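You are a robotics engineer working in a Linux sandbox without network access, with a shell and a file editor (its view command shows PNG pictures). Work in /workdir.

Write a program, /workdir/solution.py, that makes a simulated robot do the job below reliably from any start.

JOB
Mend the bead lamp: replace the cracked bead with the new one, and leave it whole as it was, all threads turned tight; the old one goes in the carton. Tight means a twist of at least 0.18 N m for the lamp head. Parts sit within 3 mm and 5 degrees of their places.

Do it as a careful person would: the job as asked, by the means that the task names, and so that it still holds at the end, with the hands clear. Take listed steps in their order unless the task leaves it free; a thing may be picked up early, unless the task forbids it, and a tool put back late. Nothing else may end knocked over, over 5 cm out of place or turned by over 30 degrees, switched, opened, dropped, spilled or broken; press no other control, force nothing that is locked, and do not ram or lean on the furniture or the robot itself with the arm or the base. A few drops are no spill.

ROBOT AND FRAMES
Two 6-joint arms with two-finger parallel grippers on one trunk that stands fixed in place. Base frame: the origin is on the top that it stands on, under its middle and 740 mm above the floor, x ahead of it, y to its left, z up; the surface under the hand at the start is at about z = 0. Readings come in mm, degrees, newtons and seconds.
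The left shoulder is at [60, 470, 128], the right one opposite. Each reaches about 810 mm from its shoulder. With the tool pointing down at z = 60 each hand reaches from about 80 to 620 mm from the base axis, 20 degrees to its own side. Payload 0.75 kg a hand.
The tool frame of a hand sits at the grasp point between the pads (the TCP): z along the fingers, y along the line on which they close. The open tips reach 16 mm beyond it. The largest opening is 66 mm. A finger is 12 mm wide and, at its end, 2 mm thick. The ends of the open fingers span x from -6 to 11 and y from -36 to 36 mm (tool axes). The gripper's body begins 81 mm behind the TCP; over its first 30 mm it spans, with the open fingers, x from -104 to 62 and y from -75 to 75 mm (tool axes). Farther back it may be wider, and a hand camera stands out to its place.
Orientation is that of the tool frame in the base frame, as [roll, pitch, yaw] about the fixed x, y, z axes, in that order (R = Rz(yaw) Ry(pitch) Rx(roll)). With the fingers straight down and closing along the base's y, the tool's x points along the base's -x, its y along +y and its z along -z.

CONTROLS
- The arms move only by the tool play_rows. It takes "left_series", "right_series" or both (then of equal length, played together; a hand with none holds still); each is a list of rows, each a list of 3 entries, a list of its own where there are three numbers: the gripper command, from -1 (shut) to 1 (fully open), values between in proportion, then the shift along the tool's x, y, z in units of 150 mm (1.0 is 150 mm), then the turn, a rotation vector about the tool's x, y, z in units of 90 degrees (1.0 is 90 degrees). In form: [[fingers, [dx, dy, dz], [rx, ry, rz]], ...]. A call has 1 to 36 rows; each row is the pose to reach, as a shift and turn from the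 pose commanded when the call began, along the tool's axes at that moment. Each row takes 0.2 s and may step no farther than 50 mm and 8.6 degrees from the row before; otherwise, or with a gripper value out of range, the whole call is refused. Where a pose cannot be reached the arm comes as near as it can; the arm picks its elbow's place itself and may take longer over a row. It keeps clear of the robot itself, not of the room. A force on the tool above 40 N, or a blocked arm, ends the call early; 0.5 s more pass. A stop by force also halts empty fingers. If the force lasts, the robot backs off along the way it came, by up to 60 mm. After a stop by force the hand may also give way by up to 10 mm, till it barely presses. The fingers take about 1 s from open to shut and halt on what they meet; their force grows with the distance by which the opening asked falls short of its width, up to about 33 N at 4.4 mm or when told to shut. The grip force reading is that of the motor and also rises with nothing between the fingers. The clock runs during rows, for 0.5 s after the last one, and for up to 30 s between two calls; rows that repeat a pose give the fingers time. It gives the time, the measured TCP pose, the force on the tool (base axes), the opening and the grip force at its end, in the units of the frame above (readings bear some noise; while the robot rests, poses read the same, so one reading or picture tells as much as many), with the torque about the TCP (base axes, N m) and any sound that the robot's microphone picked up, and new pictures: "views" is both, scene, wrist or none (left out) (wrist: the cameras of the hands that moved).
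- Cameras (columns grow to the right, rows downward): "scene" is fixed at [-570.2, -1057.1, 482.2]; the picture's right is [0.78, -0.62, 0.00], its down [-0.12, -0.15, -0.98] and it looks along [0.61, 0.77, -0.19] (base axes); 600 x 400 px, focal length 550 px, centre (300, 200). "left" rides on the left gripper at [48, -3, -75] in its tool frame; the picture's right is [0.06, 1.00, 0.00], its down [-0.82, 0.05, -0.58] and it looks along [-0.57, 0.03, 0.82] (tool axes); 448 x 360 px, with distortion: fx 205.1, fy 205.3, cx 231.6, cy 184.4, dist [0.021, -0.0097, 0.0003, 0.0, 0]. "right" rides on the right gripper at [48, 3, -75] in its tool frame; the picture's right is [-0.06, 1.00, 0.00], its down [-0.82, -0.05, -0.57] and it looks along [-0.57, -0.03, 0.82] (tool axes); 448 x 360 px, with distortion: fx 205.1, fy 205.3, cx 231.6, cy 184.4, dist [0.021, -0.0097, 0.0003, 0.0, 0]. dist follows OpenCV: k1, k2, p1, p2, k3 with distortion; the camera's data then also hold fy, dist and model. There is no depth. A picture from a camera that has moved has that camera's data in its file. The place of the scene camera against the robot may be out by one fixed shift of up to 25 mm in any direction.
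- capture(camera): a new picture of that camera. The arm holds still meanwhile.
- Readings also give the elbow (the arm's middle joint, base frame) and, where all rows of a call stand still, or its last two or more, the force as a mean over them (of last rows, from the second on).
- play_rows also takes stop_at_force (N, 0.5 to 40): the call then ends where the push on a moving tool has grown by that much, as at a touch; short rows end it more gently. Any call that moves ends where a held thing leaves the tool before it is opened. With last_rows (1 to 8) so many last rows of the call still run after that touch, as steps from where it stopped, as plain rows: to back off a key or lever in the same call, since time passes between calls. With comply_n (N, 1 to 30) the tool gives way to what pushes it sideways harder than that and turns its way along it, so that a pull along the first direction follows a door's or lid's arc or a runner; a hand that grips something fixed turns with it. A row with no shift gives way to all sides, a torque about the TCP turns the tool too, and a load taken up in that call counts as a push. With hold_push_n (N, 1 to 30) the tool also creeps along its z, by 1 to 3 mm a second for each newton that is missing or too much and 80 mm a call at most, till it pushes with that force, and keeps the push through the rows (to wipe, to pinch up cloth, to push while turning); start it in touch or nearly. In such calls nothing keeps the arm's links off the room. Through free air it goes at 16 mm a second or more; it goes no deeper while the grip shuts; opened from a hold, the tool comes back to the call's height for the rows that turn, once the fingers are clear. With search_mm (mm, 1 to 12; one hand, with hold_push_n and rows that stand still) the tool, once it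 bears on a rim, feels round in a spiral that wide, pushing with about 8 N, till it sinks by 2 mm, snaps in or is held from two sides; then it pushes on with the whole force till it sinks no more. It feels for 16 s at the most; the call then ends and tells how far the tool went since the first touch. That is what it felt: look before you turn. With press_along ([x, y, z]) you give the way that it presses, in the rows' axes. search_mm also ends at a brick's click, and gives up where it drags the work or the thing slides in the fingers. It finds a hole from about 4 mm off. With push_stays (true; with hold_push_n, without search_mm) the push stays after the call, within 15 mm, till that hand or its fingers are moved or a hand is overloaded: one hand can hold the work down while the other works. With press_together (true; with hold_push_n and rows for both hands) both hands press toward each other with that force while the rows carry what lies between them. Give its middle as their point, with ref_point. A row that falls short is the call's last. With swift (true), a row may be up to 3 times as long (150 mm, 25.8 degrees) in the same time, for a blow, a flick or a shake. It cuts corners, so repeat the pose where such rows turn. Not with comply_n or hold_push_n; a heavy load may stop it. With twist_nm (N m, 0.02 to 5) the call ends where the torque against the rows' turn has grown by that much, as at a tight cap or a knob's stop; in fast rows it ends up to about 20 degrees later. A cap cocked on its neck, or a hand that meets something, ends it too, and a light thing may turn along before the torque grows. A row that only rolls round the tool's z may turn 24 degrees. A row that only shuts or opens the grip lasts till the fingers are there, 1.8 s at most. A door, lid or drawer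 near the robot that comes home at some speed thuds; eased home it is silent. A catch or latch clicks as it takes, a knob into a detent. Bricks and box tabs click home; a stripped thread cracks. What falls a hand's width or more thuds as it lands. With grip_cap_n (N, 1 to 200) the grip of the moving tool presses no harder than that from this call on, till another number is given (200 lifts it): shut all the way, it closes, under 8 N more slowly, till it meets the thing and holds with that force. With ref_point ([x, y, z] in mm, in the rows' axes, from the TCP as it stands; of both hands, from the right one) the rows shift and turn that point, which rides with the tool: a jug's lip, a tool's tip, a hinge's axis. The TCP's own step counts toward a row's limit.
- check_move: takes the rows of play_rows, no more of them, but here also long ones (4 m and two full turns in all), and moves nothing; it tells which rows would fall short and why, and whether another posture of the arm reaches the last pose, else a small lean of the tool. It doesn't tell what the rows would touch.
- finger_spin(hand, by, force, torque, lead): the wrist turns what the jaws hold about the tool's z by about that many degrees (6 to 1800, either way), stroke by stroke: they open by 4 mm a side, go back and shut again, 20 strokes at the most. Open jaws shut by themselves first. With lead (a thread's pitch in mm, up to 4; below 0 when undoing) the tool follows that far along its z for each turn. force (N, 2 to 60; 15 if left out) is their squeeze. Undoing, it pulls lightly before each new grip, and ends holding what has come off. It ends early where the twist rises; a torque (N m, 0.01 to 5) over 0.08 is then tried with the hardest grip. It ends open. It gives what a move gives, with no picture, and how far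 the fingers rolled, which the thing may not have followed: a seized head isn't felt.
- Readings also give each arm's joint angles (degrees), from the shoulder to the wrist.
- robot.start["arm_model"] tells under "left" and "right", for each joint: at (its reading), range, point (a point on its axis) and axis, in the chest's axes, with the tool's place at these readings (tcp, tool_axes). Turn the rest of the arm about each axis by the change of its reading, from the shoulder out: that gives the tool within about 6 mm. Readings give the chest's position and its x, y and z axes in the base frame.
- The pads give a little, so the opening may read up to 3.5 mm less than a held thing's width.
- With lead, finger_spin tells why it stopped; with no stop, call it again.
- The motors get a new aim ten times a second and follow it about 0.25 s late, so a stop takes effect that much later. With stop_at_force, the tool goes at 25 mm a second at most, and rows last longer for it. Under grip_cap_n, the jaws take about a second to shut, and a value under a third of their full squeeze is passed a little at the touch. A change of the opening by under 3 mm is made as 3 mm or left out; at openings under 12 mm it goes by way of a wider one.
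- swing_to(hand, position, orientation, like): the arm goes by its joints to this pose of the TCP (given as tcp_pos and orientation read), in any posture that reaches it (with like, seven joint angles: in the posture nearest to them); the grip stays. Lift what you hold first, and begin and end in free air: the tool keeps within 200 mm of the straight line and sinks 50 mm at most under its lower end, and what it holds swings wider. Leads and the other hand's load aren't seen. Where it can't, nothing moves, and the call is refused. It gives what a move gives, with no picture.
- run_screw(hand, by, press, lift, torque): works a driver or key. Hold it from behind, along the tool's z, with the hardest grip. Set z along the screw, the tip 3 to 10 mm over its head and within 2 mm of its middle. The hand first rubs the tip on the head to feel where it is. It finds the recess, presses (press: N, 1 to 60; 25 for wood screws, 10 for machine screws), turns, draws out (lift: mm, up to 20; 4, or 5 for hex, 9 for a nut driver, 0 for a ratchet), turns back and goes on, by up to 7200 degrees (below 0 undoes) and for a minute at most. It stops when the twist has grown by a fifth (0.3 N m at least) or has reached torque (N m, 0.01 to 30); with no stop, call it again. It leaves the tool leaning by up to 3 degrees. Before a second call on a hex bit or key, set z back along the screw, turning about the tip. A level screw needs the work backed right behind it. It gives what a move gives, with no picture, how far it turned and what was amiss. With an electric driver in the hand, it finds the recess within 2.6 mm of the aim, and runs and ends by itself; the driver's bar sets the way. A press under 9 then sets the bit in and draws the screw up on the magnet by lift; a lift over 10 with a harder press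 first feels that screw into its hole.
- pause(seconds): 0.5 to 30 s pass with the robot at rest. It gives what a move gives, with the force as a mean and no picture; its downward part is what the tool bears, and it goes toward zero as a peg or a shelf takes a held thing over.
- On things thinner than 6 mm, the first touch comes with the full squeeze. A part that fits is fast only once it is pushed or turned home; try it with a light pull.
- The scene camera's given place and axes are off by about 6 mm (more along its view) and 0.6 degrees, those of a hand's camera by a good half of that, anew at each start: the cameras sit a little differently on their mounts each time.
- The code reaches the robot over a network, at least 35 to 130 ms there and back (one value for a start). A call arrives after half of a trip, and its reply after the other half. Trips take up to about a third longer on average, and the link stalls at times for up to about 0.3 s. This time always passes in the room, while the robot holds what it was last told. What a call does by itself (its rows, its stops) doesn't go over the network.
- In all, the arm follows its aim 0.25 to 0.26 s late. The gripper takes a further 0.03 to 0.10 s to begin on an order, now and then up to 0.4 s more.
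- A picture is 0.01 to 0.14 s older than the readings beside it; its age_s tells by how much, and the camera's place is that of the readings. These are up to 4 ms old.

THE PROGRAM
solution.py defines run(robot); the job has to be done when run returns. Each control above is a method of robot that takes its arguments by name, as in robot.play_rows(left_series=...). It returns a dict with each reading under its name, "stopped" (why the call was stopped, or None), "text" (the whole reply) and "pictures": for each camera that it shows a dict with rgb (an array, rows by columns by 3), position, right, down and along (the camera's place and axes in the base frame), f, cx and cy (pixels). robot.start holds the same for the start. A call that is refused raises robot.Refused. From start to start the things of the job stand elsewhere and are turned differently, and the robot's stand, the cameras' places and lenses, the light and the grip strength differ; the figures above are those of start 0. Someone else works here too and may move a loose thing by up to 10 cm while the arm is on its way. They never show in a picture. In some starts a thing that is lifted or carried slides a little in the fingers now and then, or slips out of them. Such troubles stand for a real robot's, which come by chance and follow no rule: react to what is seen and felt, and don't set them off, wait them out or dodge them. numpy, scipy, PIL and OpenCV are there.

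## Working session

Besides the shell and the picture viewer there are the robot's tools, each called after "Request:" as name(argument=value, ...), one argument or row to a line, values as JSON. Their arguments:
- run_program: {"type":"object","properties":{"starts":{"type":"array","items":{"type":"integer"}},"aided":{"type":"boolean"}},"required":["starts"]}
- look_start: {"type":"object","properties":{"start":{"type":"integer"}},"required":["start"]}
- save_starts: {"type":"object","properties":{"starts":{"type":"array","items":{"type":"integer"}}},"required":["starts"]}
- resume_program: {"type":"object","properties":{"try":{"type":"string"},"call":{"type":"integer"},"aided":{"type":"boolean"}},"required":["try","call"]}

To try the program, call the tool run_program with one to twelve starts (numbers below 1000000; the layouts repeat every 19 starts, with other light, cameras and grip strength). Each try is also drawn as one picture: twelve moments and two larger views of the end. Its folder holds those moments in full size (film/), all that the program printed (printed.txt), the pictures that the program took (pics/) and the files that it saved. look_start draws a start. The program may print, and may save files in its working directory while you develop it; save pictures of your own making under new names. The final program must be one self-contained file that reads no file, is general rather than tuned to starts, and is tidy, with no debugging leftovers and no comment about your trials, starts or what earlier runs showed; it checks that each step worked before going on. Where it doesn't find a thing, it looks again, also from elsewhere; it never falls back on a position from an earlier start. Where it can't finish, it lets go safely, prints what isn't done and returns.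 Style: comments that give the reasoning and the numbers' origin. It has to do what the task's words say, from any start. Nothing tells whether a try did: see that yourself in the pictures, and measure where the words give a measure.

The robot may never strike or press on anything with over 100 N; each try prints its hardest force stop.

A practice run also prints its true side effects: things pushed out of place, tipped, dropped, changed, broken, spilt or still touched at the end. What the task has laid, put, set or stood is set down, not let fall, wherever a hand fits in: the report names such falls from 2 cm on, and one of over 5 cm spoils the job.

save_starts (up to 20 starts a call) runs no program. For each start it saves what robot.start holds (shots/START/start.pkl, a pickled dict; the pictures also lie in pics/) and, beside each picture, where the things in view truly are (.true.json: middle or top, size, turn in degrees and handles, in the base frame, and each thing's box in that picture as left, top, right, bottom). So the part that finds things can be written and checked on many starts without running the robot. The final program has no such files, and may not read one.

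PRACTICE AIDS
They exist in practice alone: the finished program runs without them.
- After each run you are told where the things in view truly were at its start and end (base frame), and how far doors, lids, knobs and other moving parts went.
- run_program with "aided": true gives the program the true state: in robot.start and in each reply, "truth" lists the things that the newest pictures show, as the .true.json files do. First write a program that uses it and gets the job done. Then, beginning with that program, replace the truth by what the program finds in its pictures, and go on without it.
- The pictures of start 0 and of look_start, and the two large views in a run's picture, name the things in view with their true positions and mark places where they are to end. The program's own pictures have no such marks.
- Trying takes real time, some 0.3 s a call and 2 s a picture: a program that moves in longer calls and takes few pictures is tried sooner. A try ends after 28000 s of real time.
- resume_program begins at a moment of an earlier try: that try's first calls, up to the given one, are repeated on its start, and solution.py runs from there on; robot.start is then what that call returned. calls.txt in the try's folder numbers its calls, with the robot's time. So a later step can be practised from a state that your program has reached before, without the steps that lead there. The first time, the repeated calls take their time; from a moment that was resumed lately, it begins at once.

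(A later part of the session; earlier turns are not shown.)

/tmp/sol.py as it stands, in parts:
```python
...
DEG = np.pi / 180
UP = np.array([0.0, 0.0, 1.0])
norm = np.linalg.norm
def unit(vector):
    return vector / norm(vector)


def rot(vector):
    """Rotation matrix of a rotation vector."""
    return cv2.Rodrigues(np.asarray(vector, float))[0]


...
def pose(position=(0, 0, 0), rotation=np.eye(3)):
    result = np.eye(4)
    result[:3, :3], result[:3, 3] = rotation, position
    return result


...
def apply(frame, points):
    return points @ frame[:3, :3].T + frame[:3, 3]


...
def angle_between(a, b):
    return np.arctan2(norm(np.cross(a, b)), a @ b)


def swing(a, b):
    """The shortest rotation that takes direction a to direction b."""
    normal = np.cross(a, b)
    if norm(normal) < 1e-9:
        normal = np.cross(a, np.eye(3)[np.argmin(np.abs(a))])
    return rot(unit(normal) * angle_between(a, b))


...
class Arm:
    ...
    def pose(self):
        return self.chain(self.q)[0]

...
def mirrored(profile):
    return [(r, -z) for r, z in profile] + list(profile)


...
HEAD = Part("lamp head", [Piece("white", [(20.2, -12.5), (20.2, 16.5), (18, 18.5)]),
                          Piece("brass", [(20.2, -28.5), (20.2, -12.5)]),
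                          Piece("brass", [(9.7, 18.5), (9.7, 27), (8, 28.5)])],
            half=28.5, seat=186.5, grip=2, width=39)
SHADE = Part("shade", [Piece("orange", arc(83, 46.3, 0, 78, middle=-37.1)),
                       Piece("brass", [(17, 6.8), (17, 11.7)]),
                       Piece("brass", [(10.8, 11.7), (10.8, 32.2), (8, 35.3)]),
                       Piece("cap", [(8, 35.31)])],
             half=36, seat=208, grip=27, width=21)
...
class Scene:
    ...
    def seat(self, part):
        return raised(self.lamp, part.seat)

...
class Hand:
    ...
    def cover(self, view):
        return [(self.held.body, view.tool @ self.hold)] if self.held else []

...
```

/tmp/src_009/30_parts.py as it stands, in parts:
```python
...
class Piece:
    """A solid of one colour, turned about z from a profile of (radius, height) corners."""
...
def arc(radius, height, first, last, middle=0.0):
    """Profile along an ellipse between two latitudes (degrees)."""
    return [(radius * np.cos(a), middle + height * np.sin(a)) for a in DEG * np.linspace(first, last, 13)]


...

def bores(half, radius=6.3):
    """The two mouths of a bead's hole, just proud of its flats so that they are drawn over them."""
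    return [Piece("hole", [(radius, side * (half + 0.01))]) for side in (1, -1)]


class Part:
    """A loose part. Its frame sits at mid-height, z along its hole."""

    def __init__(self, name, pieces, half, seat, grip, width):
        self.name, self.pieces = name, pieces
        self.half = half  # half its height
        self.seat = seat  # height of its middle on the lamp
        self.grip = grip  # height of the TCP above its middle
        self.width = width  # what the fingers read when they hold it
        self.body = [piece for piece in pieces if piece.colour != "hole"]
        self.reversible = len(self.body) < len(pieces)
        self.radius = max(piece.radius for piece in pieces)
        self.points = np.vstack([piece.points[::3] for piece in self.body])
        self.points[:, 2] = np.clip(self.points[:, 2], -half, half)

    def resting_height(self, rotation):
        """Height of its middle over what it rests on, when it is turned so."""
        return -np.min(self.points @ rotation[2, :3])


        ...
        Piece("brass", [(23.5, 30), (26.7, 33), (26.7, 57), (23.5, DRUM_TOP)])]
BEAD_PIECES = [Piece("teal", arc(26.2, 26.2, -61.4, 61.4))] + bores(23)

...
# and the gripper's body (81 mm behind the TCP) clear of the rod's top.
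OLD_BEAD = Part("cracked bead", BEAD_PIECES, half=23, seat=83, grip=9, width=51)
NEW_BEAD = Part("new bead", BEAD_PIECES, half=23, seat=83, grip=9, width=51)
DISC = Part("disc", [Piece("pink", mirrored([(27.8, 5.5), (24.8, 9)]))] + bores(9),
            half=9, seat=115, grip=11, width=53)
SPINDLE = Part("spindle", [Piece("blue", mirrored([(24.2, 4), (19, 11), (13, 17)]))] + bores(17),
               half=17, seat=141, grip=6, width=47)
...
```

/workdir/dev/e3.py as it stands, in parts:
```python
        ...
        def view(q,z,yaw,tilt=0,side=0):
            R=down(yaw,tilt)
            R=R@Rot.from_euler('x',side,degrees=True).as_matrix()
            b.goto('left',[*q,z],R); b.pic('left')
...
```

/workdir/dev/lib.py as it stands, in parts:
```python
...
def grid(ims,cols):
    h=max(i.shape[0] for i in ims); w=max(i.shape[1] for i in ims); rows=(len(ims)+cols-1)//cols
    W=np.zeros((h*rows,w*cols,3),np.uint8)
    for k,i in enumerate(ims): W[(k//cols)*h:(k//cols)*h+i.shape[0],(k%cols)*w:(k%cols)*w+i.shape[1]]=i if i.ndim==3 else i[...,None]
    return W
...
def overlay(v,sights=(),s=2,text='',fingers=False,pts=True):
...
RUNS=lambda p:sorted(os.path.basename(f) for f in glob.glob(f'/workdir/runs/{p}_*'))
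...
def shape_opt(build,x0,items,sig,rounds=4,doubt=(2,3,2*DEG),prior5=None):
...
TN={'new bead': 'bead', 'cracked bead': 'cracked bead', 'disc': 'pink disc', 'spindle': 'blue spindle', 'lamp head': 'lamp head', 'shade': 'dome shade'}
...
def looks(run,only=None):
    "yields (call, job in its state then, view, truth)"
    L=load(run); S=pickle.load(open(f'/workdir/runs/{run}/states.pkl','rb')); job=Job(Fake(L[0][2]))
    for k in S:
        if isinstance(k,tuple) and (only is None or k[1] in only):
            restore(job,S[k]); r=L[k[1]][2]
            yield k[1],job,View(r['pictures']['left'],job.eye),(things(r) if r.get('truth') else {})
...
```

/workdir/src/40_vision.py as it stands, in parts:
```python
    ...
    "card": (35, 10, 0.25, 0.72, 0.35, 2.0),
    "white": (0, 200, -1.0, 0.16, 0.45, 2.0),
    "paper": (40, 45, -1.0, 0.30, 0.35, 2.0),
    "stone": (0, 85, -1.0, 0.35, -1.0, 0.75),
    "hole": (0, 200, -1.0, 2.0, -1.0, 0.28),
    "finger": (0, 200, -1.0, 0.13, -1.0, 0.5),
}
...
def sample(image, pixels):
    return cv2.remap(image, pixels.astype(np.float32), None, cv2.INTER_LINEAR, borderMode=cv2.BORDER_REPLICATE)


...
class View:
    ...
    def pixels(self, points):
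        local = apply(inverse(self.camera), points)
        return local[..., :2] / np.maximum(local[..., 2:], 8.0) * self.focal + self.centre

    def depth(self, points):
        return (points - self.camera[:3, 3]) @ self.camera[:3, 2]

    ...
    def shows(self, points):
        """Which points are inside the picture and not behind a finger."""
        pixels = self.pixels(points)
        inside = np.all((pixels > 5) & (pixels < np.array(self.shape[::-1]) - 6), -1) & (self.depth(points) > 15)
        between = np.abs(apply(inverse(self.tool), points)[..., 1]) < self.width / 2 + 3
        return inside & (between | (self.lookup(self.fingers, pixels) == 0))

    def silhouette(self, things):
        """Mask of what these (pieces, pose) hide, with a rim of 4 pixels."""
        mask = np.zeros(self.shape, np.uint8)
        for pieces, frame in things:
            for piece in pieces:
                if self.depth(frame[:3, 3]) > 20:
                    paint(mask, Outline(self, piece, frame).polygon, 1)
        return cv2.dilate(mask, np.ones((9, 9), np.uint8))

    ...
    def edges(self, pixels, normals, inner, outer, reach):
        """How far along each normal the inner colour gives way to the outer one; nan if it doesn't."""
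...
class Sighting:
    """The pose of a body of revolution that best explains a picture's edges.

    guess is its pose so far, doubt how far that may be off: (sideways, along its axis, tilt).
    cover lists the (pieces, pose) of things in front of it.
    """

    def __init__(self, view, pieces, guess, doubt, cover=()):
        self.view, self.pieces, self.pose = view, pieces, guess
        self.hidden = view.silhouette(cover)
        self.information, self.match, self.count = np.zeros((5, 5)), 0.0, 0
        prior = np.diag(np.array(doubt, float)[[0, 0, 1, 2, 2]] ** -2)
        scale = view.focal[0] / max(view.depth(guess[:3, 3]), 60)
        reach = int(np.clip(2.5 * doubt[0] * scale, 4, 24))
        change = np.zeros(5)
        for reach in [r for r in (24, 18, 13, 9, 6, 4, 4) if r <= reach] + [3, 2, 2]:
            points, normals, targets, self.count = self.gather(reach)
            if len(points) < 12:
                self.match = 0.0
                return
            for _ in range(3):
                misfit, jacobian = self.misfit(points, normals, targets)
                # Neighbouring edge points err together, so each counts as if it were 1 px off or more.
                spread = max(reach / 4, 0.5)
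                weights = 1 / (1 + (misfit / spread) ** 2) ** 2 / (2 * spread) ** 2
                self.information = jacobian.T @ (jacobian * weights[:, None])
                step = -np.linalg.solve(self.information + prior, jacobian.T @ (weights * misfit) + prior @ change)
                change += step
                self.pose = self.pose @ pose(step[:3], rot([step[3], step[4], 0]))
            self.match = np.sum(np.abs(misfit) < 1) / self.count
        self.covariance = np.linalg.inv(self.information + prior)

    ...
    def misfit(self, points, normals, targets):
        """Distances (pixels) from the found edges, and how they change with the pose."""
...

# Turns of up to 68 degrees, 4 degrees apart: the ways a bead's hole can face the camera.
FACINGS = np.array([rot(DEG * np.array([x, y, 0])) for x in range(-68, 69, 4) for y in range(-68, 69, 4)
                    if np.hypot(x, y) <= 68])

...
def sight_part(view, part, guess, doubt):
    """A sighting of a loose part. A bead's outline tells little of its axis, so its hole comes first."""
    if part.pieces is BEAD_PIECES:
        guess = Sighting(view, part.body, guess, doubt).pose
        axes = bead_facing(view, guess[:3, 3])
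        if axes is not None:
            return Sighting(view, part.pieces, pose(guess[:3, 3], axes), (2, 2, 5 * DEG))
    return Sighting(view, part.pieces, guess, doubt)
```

View /tmp/a.png

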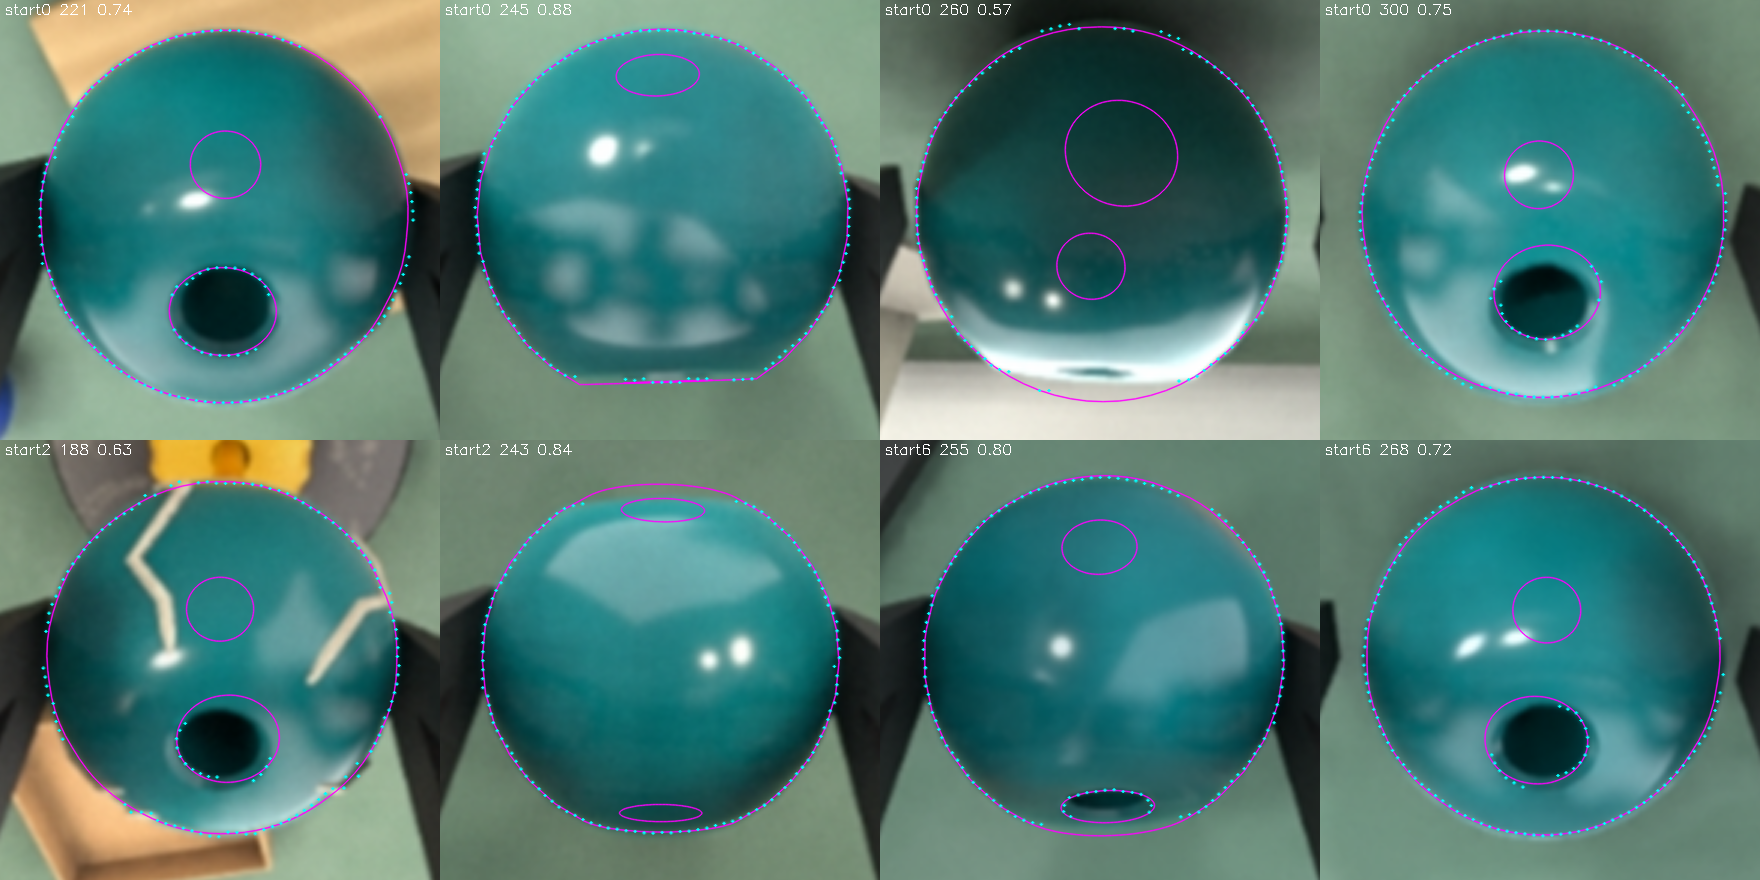

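```bash
cd /workdir; python3 - <<'E'
s=open('src/40_vision.py').read()
s=s[:s.index('\n\n# Turns of up to 68 degrees')]
s+='''

# Turns of up to a right angle, 3 degrees apart: the ways a bead's hole can lie against the line of sight.
FACINGS = np.array([rot(DEG * np.array([x, y, 0])) for x in range(-90, 91, 3) for y in range(-90, 91, 3)
                    if np.hypot(x, y) <= 90])


def bead_axes(view, centre):
    """The turn of a bead that best explains the dark mouth of its hole and the flats in its outline."""
    radius, half = NEW_BEAD.radius, NEW_BEAD.half
    sight = view.camera[:3, 3] - centre
    frames = swing(UP, sight) @ FACINGS
    holes = frames[:, :, 2]
    value = np.ascontiguousarray(view.hsv[..., 2])

    def brightness(ring):
        points = Piece("teal", [(ring, half - 1)]).points[::6] @ np.swapaxes(frames, 1, 2)
        return np.sort(sample(value, view.pixels(centre + points)), axis=1)
    # The bore is 5.4 mm in radius. Shade and glints change one side of a ring only. A mouth that
    # faces the camera is 40 to 75 percent darker than its rim; other spots, 25 percent at most.
    contrast = 1 - brightness(4.2)[:, 9] / (brightness(9.5)[:, 2] + 0.02)
    mouth = (contrast - 0.25) * np.clip(3 * (holes @ sight - half) / norm(sight), 0, 1)

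    # Where a flat cuts into the ball's outline, the outline lies this angle behind the ball's own.
    slant = np.arcsin(radius / norm(sight))
    outward = Piece("teal", [(np.cos(slant), np.sin(slant))]).points @ swing(UP, sight).T
    rays = radius * outward - sight
    out, along = np.abs(holes @ outward.T), np.abs(holes @ rays.T) / norm(rays, axis=1)
    behind = np.arccos(half / np.maximum(radius * np.hypot(out, along), half)) - np.arctan2(along, out)
    outline = centre + radius * np.cos(np.maximum(behind, 0))[..., None] * outward
    slope = np.sqrt(sum(cv2.Scharr(view.rgb, -1, *way, scale=1 / 16) ** 2 for way in ((1, 0), (0, 1))).sum(2))
    score = mouth + 3 * sample(slope / (slope + 0.06), view.pixels(outline)).mean(1)

    best = holes[score.argmax()]
    weights = np.maximum(0, score - score.max() + 0.1) * (holes @ best > np.cos(10 * DEG))
    return swing(UP, weights @ holes)


def sight_part(view, part, guess, doubt):
    """A sighting of a loose part. Edges alone would leave a bead's axis nearly free."""
    if part.pieces is not BEAD_PIECES:
        return Sighting(view, part.pieces, guess, doubt)
    for _ in range(2):
        centre = Sighting(view, part.pieces, guess, doubt).pose[:3, 3]
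        if view.depth(centre) > 2 * part.radius:
            guess, doubt = pose(centre, bead_axes(view, centre)), (2, 2, 1 * DEG)
    return Sighting(view, part.pieces, guess, doubt)
'''
s=s.replace('''    "hole": (0, 200, -1.0, 2.0, -1.0, 0.28),\n''','')
open('src/40_vision.py','w').write(s)
s=open('src/30_parts.py').read()
a=s.index('def bores'); b=s.index('class Part')
s=s[:a]+s[b:]
s=s.replace(' + bores(23)','').replace(' + bores(9)','').replace(' + bores(17)','')
s=s.replace('''        self.body = [piece for piece in pieces if piece.colour != "hole"]
        self.reversible = len(self.body) < len(pieces)
''','''        self.reversible = len(pieces) == 1  # the beads are the same either way up
''').replace('for piece in self.body','for piece in pieces').replace('part.body','part.pieces').replace('grip=27','grip=33')
open('src/30_parts.py','w').write(s)
E
sed -i 's/\.body\b/.pieces/g' src/60_scene.py src/70_hand.py src/80_finder.py src/85_job.py
cat > /tmp/b1.py <<'E'
exec(open('/workdir/dev/lib.py').read())
ims=[]; import time
for run in RUNS('009'):
    for n,job,v,T in looks(run):
        for part in (NEW_BEAD,OLD_BEAD,DISC,SPINDLE):
            t=T.get(TN[part.name])
            if not t or part in job.scene.stack or len(job.eye.records)<3: continue
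            c=np.array(t['centre'],float)
            est=(v.tool@job.hand.hold if job.hand.held is part else job.scene.loose.get(part))
            g=est[:3,3] if est is not None and norm(est[:3,3]-c)<15 else c
            if not v.shows(g[None])[0] or v.depth(g)>200: continue
            if job.hand.held not in (None,part) or (job.hand.held is part and norm(c-(v.tool@job.hand.hold)[:3,3])>15): continue
            t0=time.time(); S=sight_part(v,part,pose(g),(8,8,10*DEG))
            ax=S.pose[:3,2]; tilt=np.degrees(np.arccos(abs(ax[2]))); ray=unit(v.camera[:3,3]-S.pose[:3,3]); tt=min(t['tilt'],abs(180-t['tilt']))
            print(part.name[:3],run[4:],n,'held' if job.hand.held is part else 'free','d%3.0f'%v.depth(g),'m %.2f'%S.match,'tilt %3.0f true %3d'%(tilt,tt),'view %3.0f'%np.degrees(np.arccos(abs(ax@ray))),'err %.0f'%abs(tilt-tt),'%.2fs'%(time.time()-t0))
E
python3 /tmp/b1.py > /tmp/b1.txt; for p in new cra dis spi; do echo $p $(grep ^$p /tmp/b1.txt | awk '{printf "%s ",$(NF-1)}'); done; awk '$(NF-1)>4' /tmp/b1.txt; for p in new cra dis spi; do echo $p $(grep ^$p /tmp/b1.txt | sed 's/.* m \([0-9.]*\).*/\1/' | sort | head -12); done; tail -1 /tmp/b1.txt; head -1 /tmp/b1.txt
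```

```text
new 1 1 1 0 3 13 7 1 6 3 4 2 2 1 5 2 2 1 2 0 2 1 2 2 2 2 2 2 0 2 1 2 5 6 6 2 1 1 14 0 4 4 3 1 16 1 5 5 7 6 1 1 1 2 1 6 2 18 20 17 12 1 1 1 3 0 1
cra 0 1 12 1 2 1 1 3 3 4 2 67 67 81
dis 1 1 0 1 1 1 3 7 1 1 2 2 3 1 1 2 0 1 2 1 0 0 0
spi 2 2 2 1 0 1 5 2 2 2 1 2 2 4 3 4 2 7 5 5
cra start0 203 held d 92 m 0.31 tilt  12 true   0 view  16 err 12 0.09s
new start0 232 free d113 m 0.87 tilt  75 true  88 view  87 err 13 0.11s
new start0 234 free d165 m 0.99 tilt  76 true  83 view  84 err 7 0.09s
new start0 238 free d129 m 0.97 tilt  77 true  83 view  82 err 6 0.09s
new start0 260 free d 91 m 0.80 tilt   5 true   0 view  75 err 5 0.11s
new start0 317 free d159 m 0.88 tilt  88 true  83 view  76 err 5 0.10s
new start0 319 free d130 m 0.83 tilt  77 true  83 view  82 err 6 0.09s
new start0 321 free d 84 m 0.85 tilt  89 true  83 view  80 err 6 0.11s
new start2 208 free d132 m 0.85 tilt  69 true  83 view  84 err 14 0.09s
new start2 230 free d159 m 0.92 tilt  85 true  69 view  85 err 16 0.10s
new start2 236 free d 94 m 0.94 tilt  64 true  69 view  78 err 5 0.11s
new start2 243 held d 95 m 0.90 tilt  64 true  69 view  78 err 5 0.11s
new start2 245 held d 94 m 0.75 tilt  18 true  11 view  76 err 7 0.11s
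new start2 251 free d133 m 0.96 tilt   6 true   0 view  81 err 6 0.09s
dis start2 286 free d161 m 1.00 tilt   7 true   0 view  23 err 7 0.02s
spi start2 321 free d161 m 1.00 tilt   5 true   0 view  11 err 5 0.02s
cra start6 238 free d129 m 0.14 tilt  67 true   0 view  81 err 67 0.10s
cra start6 240 free d156 m 0.19 tilt  67 true   0 view  85 err 67 0.09s
cra start6 242 free d159 m 0.13 tilt  81 true   0 view  86 err 81 0.09s
new start6 246 free d156 m 1.00 tilt  75 true  69 view  84 err 6 0.09s
new start6 250 free d 95 m 0.85 tilt  87 true  69 view  84 err 18 0.11s
new start6 255 held d 93 m 0.96 tilt  89 true  69 view  79 err 20 0.11s
new start6 257 held d 93 m 0.94 tilt   4 true  21 view  78 err 17 0.10s
new start6 262 free d155 m 0.95 tilt  12 true   0 view  82 err 12 0.10s
spi start6 349 held d 92 m 0.73 tilt   7 true   0 view  33 err 7 0.02s
spi start6 352 held d 94 m 0.73 tilt   7 true   2 view  34 err 5 0.02s
spi start6 362 held d 94 m 0.71 tilt   7 true   2 view  33 err 5 0.02s
new 0.66 0.66 0.69 0.74 0.75 0.76 0.77 0.77 0.77 0.78 0.78 0.79
cra 0.13 0.14 0.19 0.31 0.52 0.56 0.57 0.59 0.69 0.75 0.81 0.82
dis 0.00 0.88 0.91 0.92 0.93 0.94 0.94 0.95 0.95 0.95 0.96 0.96
spi 0.70 0.71 0.73 0.73 0.75 0.75 0.76 0.80 0.82 0.85 0.85 0.87
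spi start6 362 held d 94 m 0.71 tilt   7 true   2 view  33 err 5 0.02s
spi start0 152 held d 90 m 0.82 tilt   2 true   0 view  24 err 2 0.02s
```

```bash
cd /workdir; cat > /tmp/b2.py <<'E'
exec(open('/workdir/dev/lib.py').read())
ims=[]
for run,ns in (('009_start0',[203,232]),('009_start2',[208,230]),('009_start6',[238,242,250,255,257,352])):
    for n,job,v,T in looks(run,ns):
        part=job.hand.held or (OLD_BEAD if n in (238,242) else NEW_BEAD)
        est=(v.tool@job.hand.hold if job.hand.held is part else job.scene.loose.get(part))
        c=np.array(T[TN[part.name]]['centre'],float); g=est[:3,3] if est is not None and norm(est[:3,3]-c)<15 else c
        S=sight_part(v,part,pose(g),(8,8,10*DEG)); z=int(round(v.depth(g)/95*2.5)); c=v.pixels(g).astype(int)*z
        im=overlay(v,[S],z)
        for sg in (1,-1):
            u=v.pixels(apply(S.pose,np.array([0,0,sg*part.half])))*z; cv2.circle(im,tuple(int(x) for x in u),4,(0,0,255) if sg*S.pose[:3,2]@(v.camera[:3,3]-g)>0 else (255,0,0),1)
        im=im[max(0,c[1]-180):c[1]+180,c[0]-180:c[0]+180].copy(); cv2.putText(im,'%s %d %.2f'%(run[4:],n,S.match),(4,14),0,.5,(255,255,255),1); ims.append(im)
cv2.imwrite('/tmp/a.png',grid(ims,5))
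E
python3 /tmp/b2.py
```

```text
(no output)
```

View /tmp/a.png

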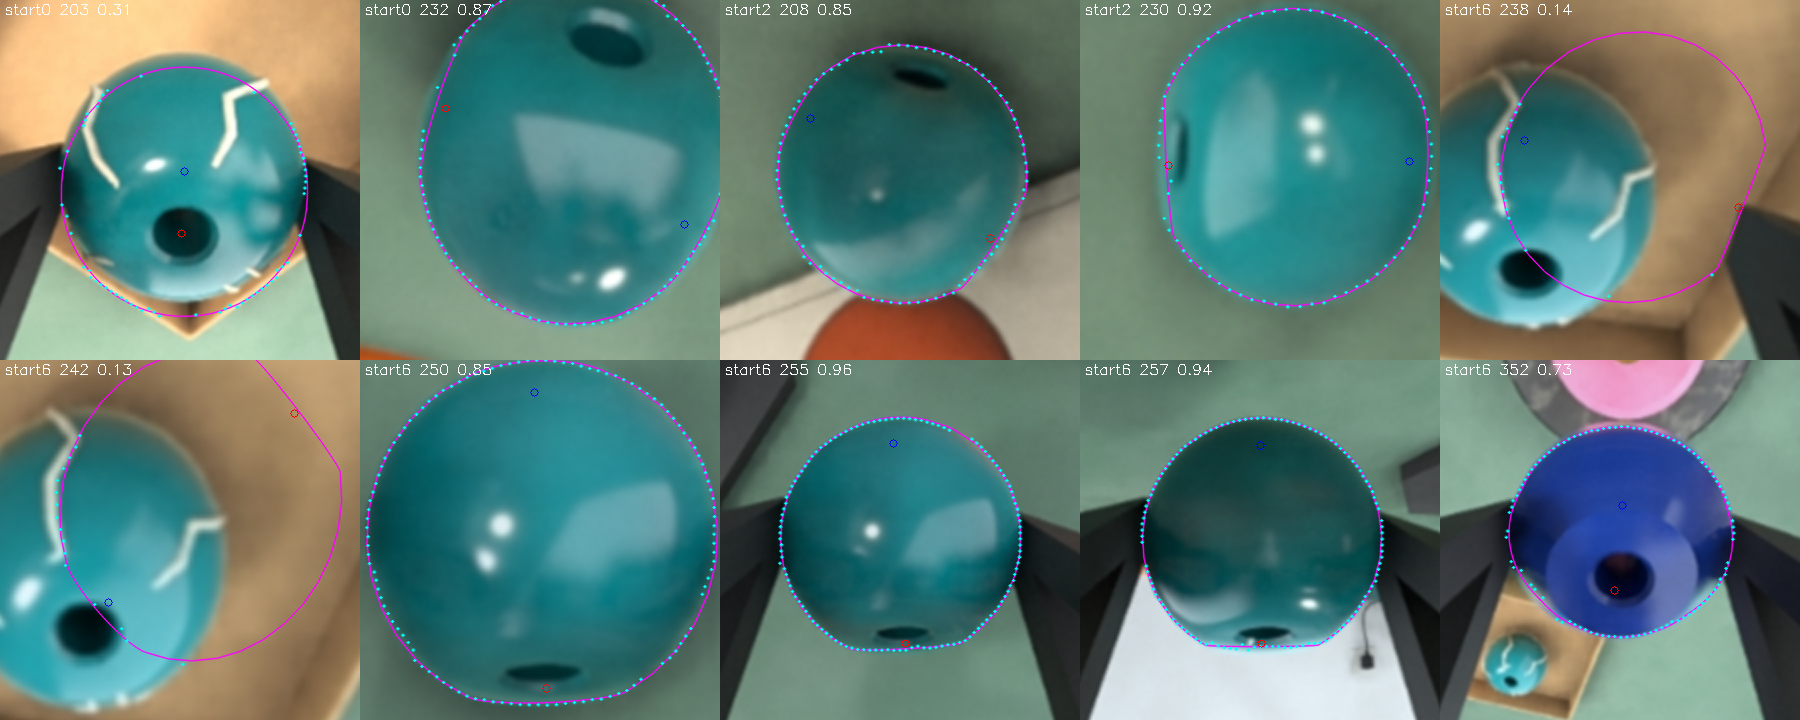

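```bash
cd /workdir; cat > /tmp/s1.py <<'E'
exec(open('/workdir/dev/lib.py').read())
I={p:[] for p in (NEW_BEAD,DISC,SPINDLE,HEAD)}
for run in RUNS('009'):
    for n,job,v,T in looks(run):
        for part in I:
            t=T.get(TN[part.name])
            if not t or part in job.scene.stack or len(job.eye.records)<8 or t['tilt']>1: continue
            c=np.array(t['centre'],float)
            est=(v.tool@job.hand.hold if job.hand.held is part else job.scene.loose.get(part))
            if est is None or norm(est[:3,3]-c)>15 or job.hand.held not in (None,part): continue
            g=est[:3,3]
            if not v.shows(g[None])[0] or v.depth(g)>200: continue
            S=Sighting(v,part.pieces,pose(g),(4,4,.5*DEG))
            if S.match>.5: I[part].append([v,S.pose,None])
for p in I: print(p.name,len(I[p]),sorted(int(np.degrees(angle_between(v.camera[:3,3]-T[:3,3],UP))) for v,T,k in I[p]))
D=(2,3,.1*DEG)
print('bead'); x=shape_opt(lambda x,k,v:[Piece('teal',mirrored([(26.2,0)]+[(x[i]*np.cos(a*DEG),x[i]*np.sin(a*DEG)) for i,a in enumerate((10,20,30,40,50))]+[(x[5],x[6])]))],[26.3]*5+[12.5,23],I[NEW_BEAD],[1]*5+[1.5,.6],doubt=D,prior5=1)
print('spindle'); x=shape_opt(lambda x,k,v:[Piece('blue',mirrored([(24.2,x[0]),(x[1],8),(x[2],12),(x[3],x[4])]))],[4,21.3,18,13,17],I[SPINDLE],[2,2,2,2,.2],doubt=D,prior5=1)
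print('disc'); x=shape_opt(lambda x,k,v:[Piece('pink',mirrored([(27.8,x[0]),(x[1],x[2])]))],[5.5,24.8,9],I[DISC],[2,2,.2],doubt=D,prior5=1)
ims=[]
for p,ks in ((SPINDLE,(0,3,5,8,12)),(HEAD,(0,2,4,6,8))):
  for k in ks:
    v,T,_=I[p][k]; z=int(round(v.depth(T[:3,3])/95*2.5)); c=v.pixels(T[:3,3]).astype(int)*z
    ims.append(overlay(v,[Sighting(v,p.pieces,T,(2,2,.3*DEG))],z)[max(0,c[1]-180):c[1]+180,c[0]-180:c[0]+180])
cv2.imwrite('/tmp/a.png',grid(ims,5))
E
python3 /tmp/s1.py
```

```text
new bead 14 [17, 17, 19, 26, 26, 26, 26, 26, 28, 28, 60, 66, 69, 72]
disc 14 [19, 20, 22, 25, 25, 25, 25, 26, 26, 26, 28, 28, 29, 40]
spindle 15 [16, 17, 19, 19, 22, 25, 26, 26, 27, 27, 27, 30, 30, 30, 30]
lamp head 20 [16, 18, 19, 20, 28, 29, 30, 30, 31, 32, 32, 32, 32, 33, 33, 33, 33, 34, 34, 82]
bead
0 med|r| 0.285 match 0.860 [26.36 26.38 26.25 26.27 26.43 12.97 22.78]
1 med|r| 0.257 match 0.864 [26.37 26.39 26.2  26.21 26.45 13.25 22.7 ]
2 med|r| 0.250 match 0.861 [26.36 26.38 26.18 26.19 26.44 13.29 22.7 ]
3 med|r| 0.254 match 0.864 [26.36 26.38 26.17 26.18 26.43 13.31 22.69]
sd [0.06 0.07 0.07 0.08 0.07 0.45 0.14]
spindle
0 med|r| 0.245 match 0.876 [ 4.01 21.01 17.88 13.5  17.  ]
1 med|r| 0.237 match 0.891 [ 3.99 20.77 17.72 13.44 16.98]
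2 med|r| 0.221 match 0.894 [ 3.96 20.64 17.63 13.41 16.99]
3 med|r| 0.215 match 0.892 [ 3.91 21.3  17.58 13.37 16.98]
sd [0.16 2.   0.11 0.23 0.2 ]
disc
0 med|r| 0.151 match 0.948 [ 5.23 24.71  8.93]
1 med|r| 0.135 match 0.949 [ 5.11 24.57  8.94]
2 med|r| 0.128 match 0.953 [ 5.09 24.5   8.96]
3 med|r| 0.128 match 0.952 [ 5.07 24.46  8.97]
sd [0.12 0.19 0.19]
```

View /tmp/a.png

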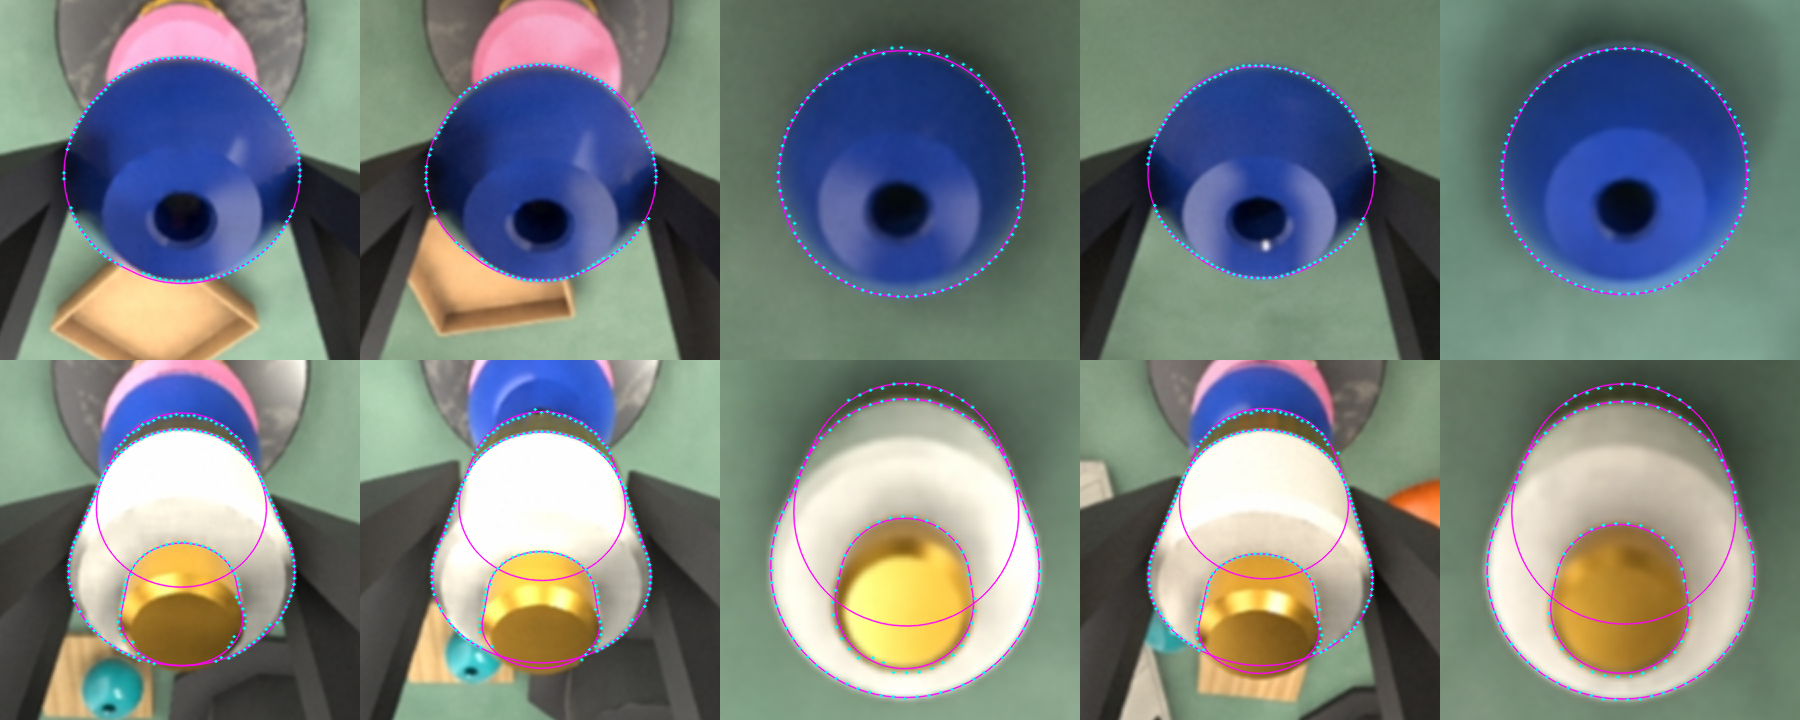

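```bash
cd /workdir; python3 - <<'E'
s=open('src/40_vision.py').read()
s=s[:s.index('\n\n# Turns of up to a right angle')]
s+='''

# Turns of up to a right angle, 3 degrees apart: the ways a hole can lie against the line of sight.
FACINGS = np.array([rot(DEG * np.array([x, y, 0])) for x in range(-90, 91, 3) for y in range(-90, 91, 3)
                    if np.hypot(x, y) <= 90])
MOUTH_DEPTH = 1.0  # the dark bore, 5.4 mm in radius, begins this far down a chamfer


def mouth_scores(view, part, centre, frames):
    """For each turn of a bead, how far the picture speaks for (or against) a dark mouth there."""
    value = np.ascontiguousarray(view.hsv[..., 2])

    def brightness(radius):
        ring = Piece(None, [(radius, part.half - MOUTH_DEPTH)]).points[::6]
        return np.sort(sample(value, view.pixels(centre + ring @ np.swapaxes(frames, 1, 2))), axis=1)
    # Shade and glints change one side of a ring only. A mouth is 30 to 80 percent darker than its rim.
    contrast = 1 - brightness(3.6).mean(1) / (brightness(9.5)[:, 2] + 0.02)
    sight = view.camera[:3, 3] - centre
    return (contrast - 0.15) * np.clip(4 * (frames[:, :, 2] @ sight - part.half) / norm(sight), 0, 1)


def flat_scores(view, part, centre, holes):
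    """For each way of a round bead's hole, how well its outline with the flats lies on edges."""
    sight = view.camera[:3, 3] - centre
    slant = np.arcsin(part.radius / norm(sight))
    outward = Piece(None, [(np.cos(slant), np.sin(slant))]).points @ swing(UP, sight).T
    rays = part.radius * outward - sight
    # Where a flat cuts into the ball's outline, the outline lies this angle behind the ball's own.
    out, along = np.abs(holes @ outward.T), np.abs(holes @ rays.T) / norm(rays, axis=1)
    behind = np.arccos(part.half / np.maximum(part.radius * np.hypot(out, along), part.half)) - np.arctan2(along, out)
    outline = centre + part.radius * np.cos(np.maximum(behind, 0))[..., None] * outward
    slope = np.sqrt(sum(cv2.Scharr(view.rgb, -1, *way, scale=1 / 16) ** 2 for way in ((1, 0), (0, 1))).sum(2))
    return sample(slope / (slope + 0.06), view.pixels(outline)).mean(1)


def sight_part(view, part, guess, doubt):
    """A sighting of a loose part. A bead's edges leave its axis nearly free, so that is searched for."""
    sighting = Sighting(view, part.pieces, guess, doubt)
    centre, ball = sighting.pose[:3, 3], part.pieces is BEAD_PIECES
    if not part.reversible or sighting.match < 0.2 or view.depth(centre) < 2 * part.radius:
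        return sighting
    frames = swing(UP, view.camera[:3, 3] - centre) @ FACINGS
    holes = frames[:, :, 2]
    mouths = mouth_scores(view, part, centre, frames)
    scores = mouths + 2 * flat_scores(view, part, centre, holes) if ball else mouths
    best = scores.argmax()
    hole = unit((np.maximum(0, scores - scores[best] + 0.08) * (holes @ holes[best] > 0.96)) @ holes)
    guess = pose(centre, swing(UP, hole))
    sight_part.last = mouths[best]
    if mouths[best] > 0.15:
        mouth = (part.half - MOUTH_DEPTH) * UP
        return Sighting(view, part.pieces, guess if part is not DISC else pose(centre, swing(UP, sighting.pose[:3, 2] * np.sign(sighting.pose[:3, 2] @ hole))), (2, 2, 10 * DEG), mark=(mouth, view.pixels(apply(guess, mouth))))
    return Sighting(view, part.pieces, guess, (2, 2, 1 * DEG)) if ball else sighting
'''
s=s.replace('''    cover lists the (pieces, pose) of things in front of it.
''','''    cover lists the (pieces, pose) of things in front of it, and mark is a point of the body
    with the pixel at which it has been seen.
''').replace("doubt, cover=()):","doubt, cover=(), mark=None):")
s=s.replace('''                return
            for _ in range(3):
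                misfit''','''                return
            found = len(points)
            if mark:  # it counts as eight edge points each way
                points = np.vstack([points, [mark[0]] * 16])
                normals = np.vstack([normals, np.tile(np.eye(2), (8, 1))])
                targets = np.vstack([targets, [mark[1]] * 16])
            for _ in range(3):
                misfit''').replace("np.sum(np.abs(misfit) < 1) / self.count","np.sum(np.abs(misfit[:found]) < max(1, 0.6 * scale)) / self.count")
s=s.replace('''                weights = 1 / (1 + (misfit / spread) ** 2) ** 2 / (2 * spread) ** 2
''','''                weights = 1 / (1 + (misfit / spread) ** 2) ** 2 / (2 * spread) ** 2
                weights[found:] = 1 / (2 * spread) ** 2
''')
s=s.replace('"white": (0, 200, -1.0, 0.16,','"white": (0, 200, -1.0, 0.13,')
open('src/40_vision.py','w').write(s)
s=open('src/30_parts.py').read()
s=s.replace("arc(26.2, 26.2, -61.4, 61.4)","arc(26.3, 26.3, -60, 60)").replace("half=23, seat=83","half=22.8, seat=83").replace("[(24.2, 4), (19, 11), (13, 17)]","[(24.2, 4), (13.4, 17)]").replace("[(27.8, 5.5), (24.8, 9)]","[(27.8, 5.1), (24.5, 9)]")
open('src/30_parts.py','w').write(s)
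E
sed -i "s/'%.2fs'%(time.time()-t0))/'%.2f'%sight_part.last)/" /tmp/b1.py; cat > /tmp/b1.sh <<'E'
python3 /tmp/b1.py > /tmp/b1.txt; for p in new cra dis spi; do echo $p $(grep ^$p /tmp/b1.txt | awk '{printf "%s ",$(NF-1)}'); done; awk '$(NF-1)>4' /tmp/b1.txt; for p in new cra dis spi; do echo $p $(grep ^$p /tmp/b1.txt | sed 's/.* m \([0-9.]*\).*/\1/' | sort | head -12); done
E
sh /tmp/b1.sh
```

```text
new 1 1 1 1 2 1 6 1 1 3 4 2 2 3 4 2 3 23 3 1 3 1 3 2 2 1 0 1 0 1 2 3 0 7 3 0 1 1 5 3 0 1 2 0 0 1 2 2 5 6 1 1 1 2 0 7 0 0 3 2 7 1 1 1 3 0 0
cra 0 1 11 1 1 0 0 2 2 2 1 1 0 2
dis 4 2 1 1 3 1 1 1 3 2 1 1 3 0 4 1 1 2 3 2 1 2 3
spi 1 0 2 2 2 1 2 2 2 3 0 0 1 2 2 2 2 2 0 0
cra start0 203 held d 92 m 0.41 tilt  11 true   0 view  17 err 11 0.57
new start0 234 free d165 m 0.97 tilt  77 true  83 view  83 err 6 -0.00
new start0 273 held d 91 m 0.71 tilt  30 true   7 view  78 err 23 -0.00
new start0 319 free d130 m 0.83 tilt  76 true  83 view  84 err 7 -0.00
new start2 208 free d132 m 0.79 tilt  78 true  83 view  67 err 5 0.51
new start2 245 held d 94 m 0.80 tilt  16 true  11 view  77 err 5 -0.00
new start2 251 free d133 m 0.96 tilt   6 true   0 view  81 err 6 -0.00
new start6 246 free d156 m 0.97 tilt  76 true  69 view  84 err 7 -0.00
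new start6 262 free d155 m 0.94 tilt   7 true   0 view  78 err 7 0.03
new 0.70 0.71 0.72 0.79 0.80 0.81 0.81 0.82 0.83 0.83 0.84 0.85
cra 0.13 0.16 0.18 0.41 0.57 0.58 0.59 0.62 0.80 0.84 0.85 0.85
dis 0.00 0.92 0.92 0.93 0.93 0.93 0.93 0.94 0.94 0.96 0.96 0.96
spi 0.80 0.80 0.81 0.81 0.82 0.85 0.87 0.87 0.88 0.88 0.89 0.91
```

```bash
cd /workdir; python3 - <<'E'
s=open('src/40_vision.py').read()
a=s.index('    if not part.reversible or sighting.match < 0.2'); 
s=s[:a]+'''    if not (ball or part is SPINDLE) or sighting.match < 0.2 or view.depth(centre) < 2 * part.radius:
        return sighting
    frames = swing(UP, view.camera[:3, 3] - centre) @ FACINGS
    holes = frames[:, :, 2]
    mouths = mouth_scores(view, part, centre, frames)
    scores = mouths + 2 * flat_scores(view, part, centre, holes) if ball else mouths
    best = scores.argmax()
    hole = (np.maximum(0, scores - scores[best] + 0.08) * (holes @ holes[best] > 0.96)) @ holes
    guess = pose(centre, swing(UP, hole))
    if mouths[best] > 0.15:
        mouth = (part.half - MOUTH_DEPTH) * UP
        return Sighting(view, part.pieces, guess, (2, 2, 10 * DEG), mark=(mouth, view.pixels(apply(guess, mouth))))
    return Sighting(view, part.pieces, guess, (2, 2, 1 * DEG)) if ball else sighting
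'''
s=s.replace("A bead's edges leave its axis nearly free, so that is searched for.","The round outlines of bead and spindle leave the axis nearly free.")
open('src/40_vision.py','w').write(s)
E
cat > /tmp/s2.py <<'E'
exec(open('/workdir/dev/lib.py').read())
# own-scale check: a thing at rest seen from several distances must stay at one place
R={p:[] for p in (NEW_BEAD,DISC,SPINDLE,HEAD,SHADE)}
for run in RUNS('009'):
    for n,job,v,T in looks(run):
        for part in R:
            t=T.get(TN[part.name])
            if not t or len(job.eye.records)<8 or t['tilt']>1 or job.hand.held is part: continue
            c=np.array(t['centre'],float)
            est=job.scene.seat(part) if job.scene.stack[-1:]==[part] else job.scene.loose.get(part)
            if est is None or norm(est[:2,3]-c[:2])>15: continue
            g=np.r_[est[:2,3],c[2]]
            if not v.shows(g[None])[0] or v.depth(g)>400 or abs(v.pixels(g)[0]-230)>130: continue
            S=Sighting(v,part.pieces,pose(g),(4,6,1*DEG),job.hand.cover(v))
            if S.match>.75 and S.count>25: R[part].append((int(run[-1]),v.camera[2,3]-c[2],S.pose[2,3]-c[2]))
for p,r in R.items():
    r=np.array(r); print(p.name)
    for k in (0,2,6):
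        x=r[r[:,0]==k]; print('  ',k,' '.join('%d:%+.1f'%(d,e) for _,d,e in x[np.argsort(x[:,1])][::1+len(x)//16]))
E
python3 /tmp/s2.py
```

```text
new bead
   0 32:+1.5 57:+1.7 71:+1.3 84:+1.1 86:+1.5 128:+0.6 133:+2.3 241:-1.6
   2 
   6 87:+1.5 131:+1.3 192:+5.0 195:+4.9
disc
   0 85:+0.3 99:+0.2 114:+1.3 159:+1.5 164:+3.7
   2 86:+0.3 87:+1.0 112:+0.5 115:+0.8 154:+1.5 154:+1.7 162:+2.9 167:+2.6
   6 89:+1.1 91:+3.0 120:+3.5 158:+1.3 158:+1.6 165:+3.0 171:+1.6 174:+1.7
spindle
   0 81:+2.6 126:+3.5 131:+5.2 133:+3.8 133:+4.8 147:+4.9
   2 81:+3.3 81:+3.3 122:+2.6 125:+3.4 133:+4.7 133:+5.7 134:+4.7 143:+5.6 152:+6.4
   6 85:+3.2 86:+4.6 127:+4.9 129:+4.7 131:+4.4 135:+4.2 138:+5.4 147:+5.0 213:+1.8 248:+2.0 283:+0.0
lamp head
   0 71:-1.6 75:-1.7 76:-1.2 76:-1.8 78:-1.0 106:+2.0 129:-0.5 134:-1.5 152:-0.7 153:-0.6 398:-0.1 398:+0.1
   2 72:-2.7 73:-0.3 74:-0.4 75:-1.0 76:-0.4 104:-1.4 126:-0.6 129:-0.7 134:-2.1
   6 75:-0.6 76:-1.4 77:-1.2 80:-0.3 106:+1.2 131:-0.5 138:-0.8 151:-1.1 153:-1.0
shade
   0 77:+3.6
   2 276:-2.0 304:-0.5
   6 387:-0.3 388:-2.5 389:-0.4 391:-2.8
```

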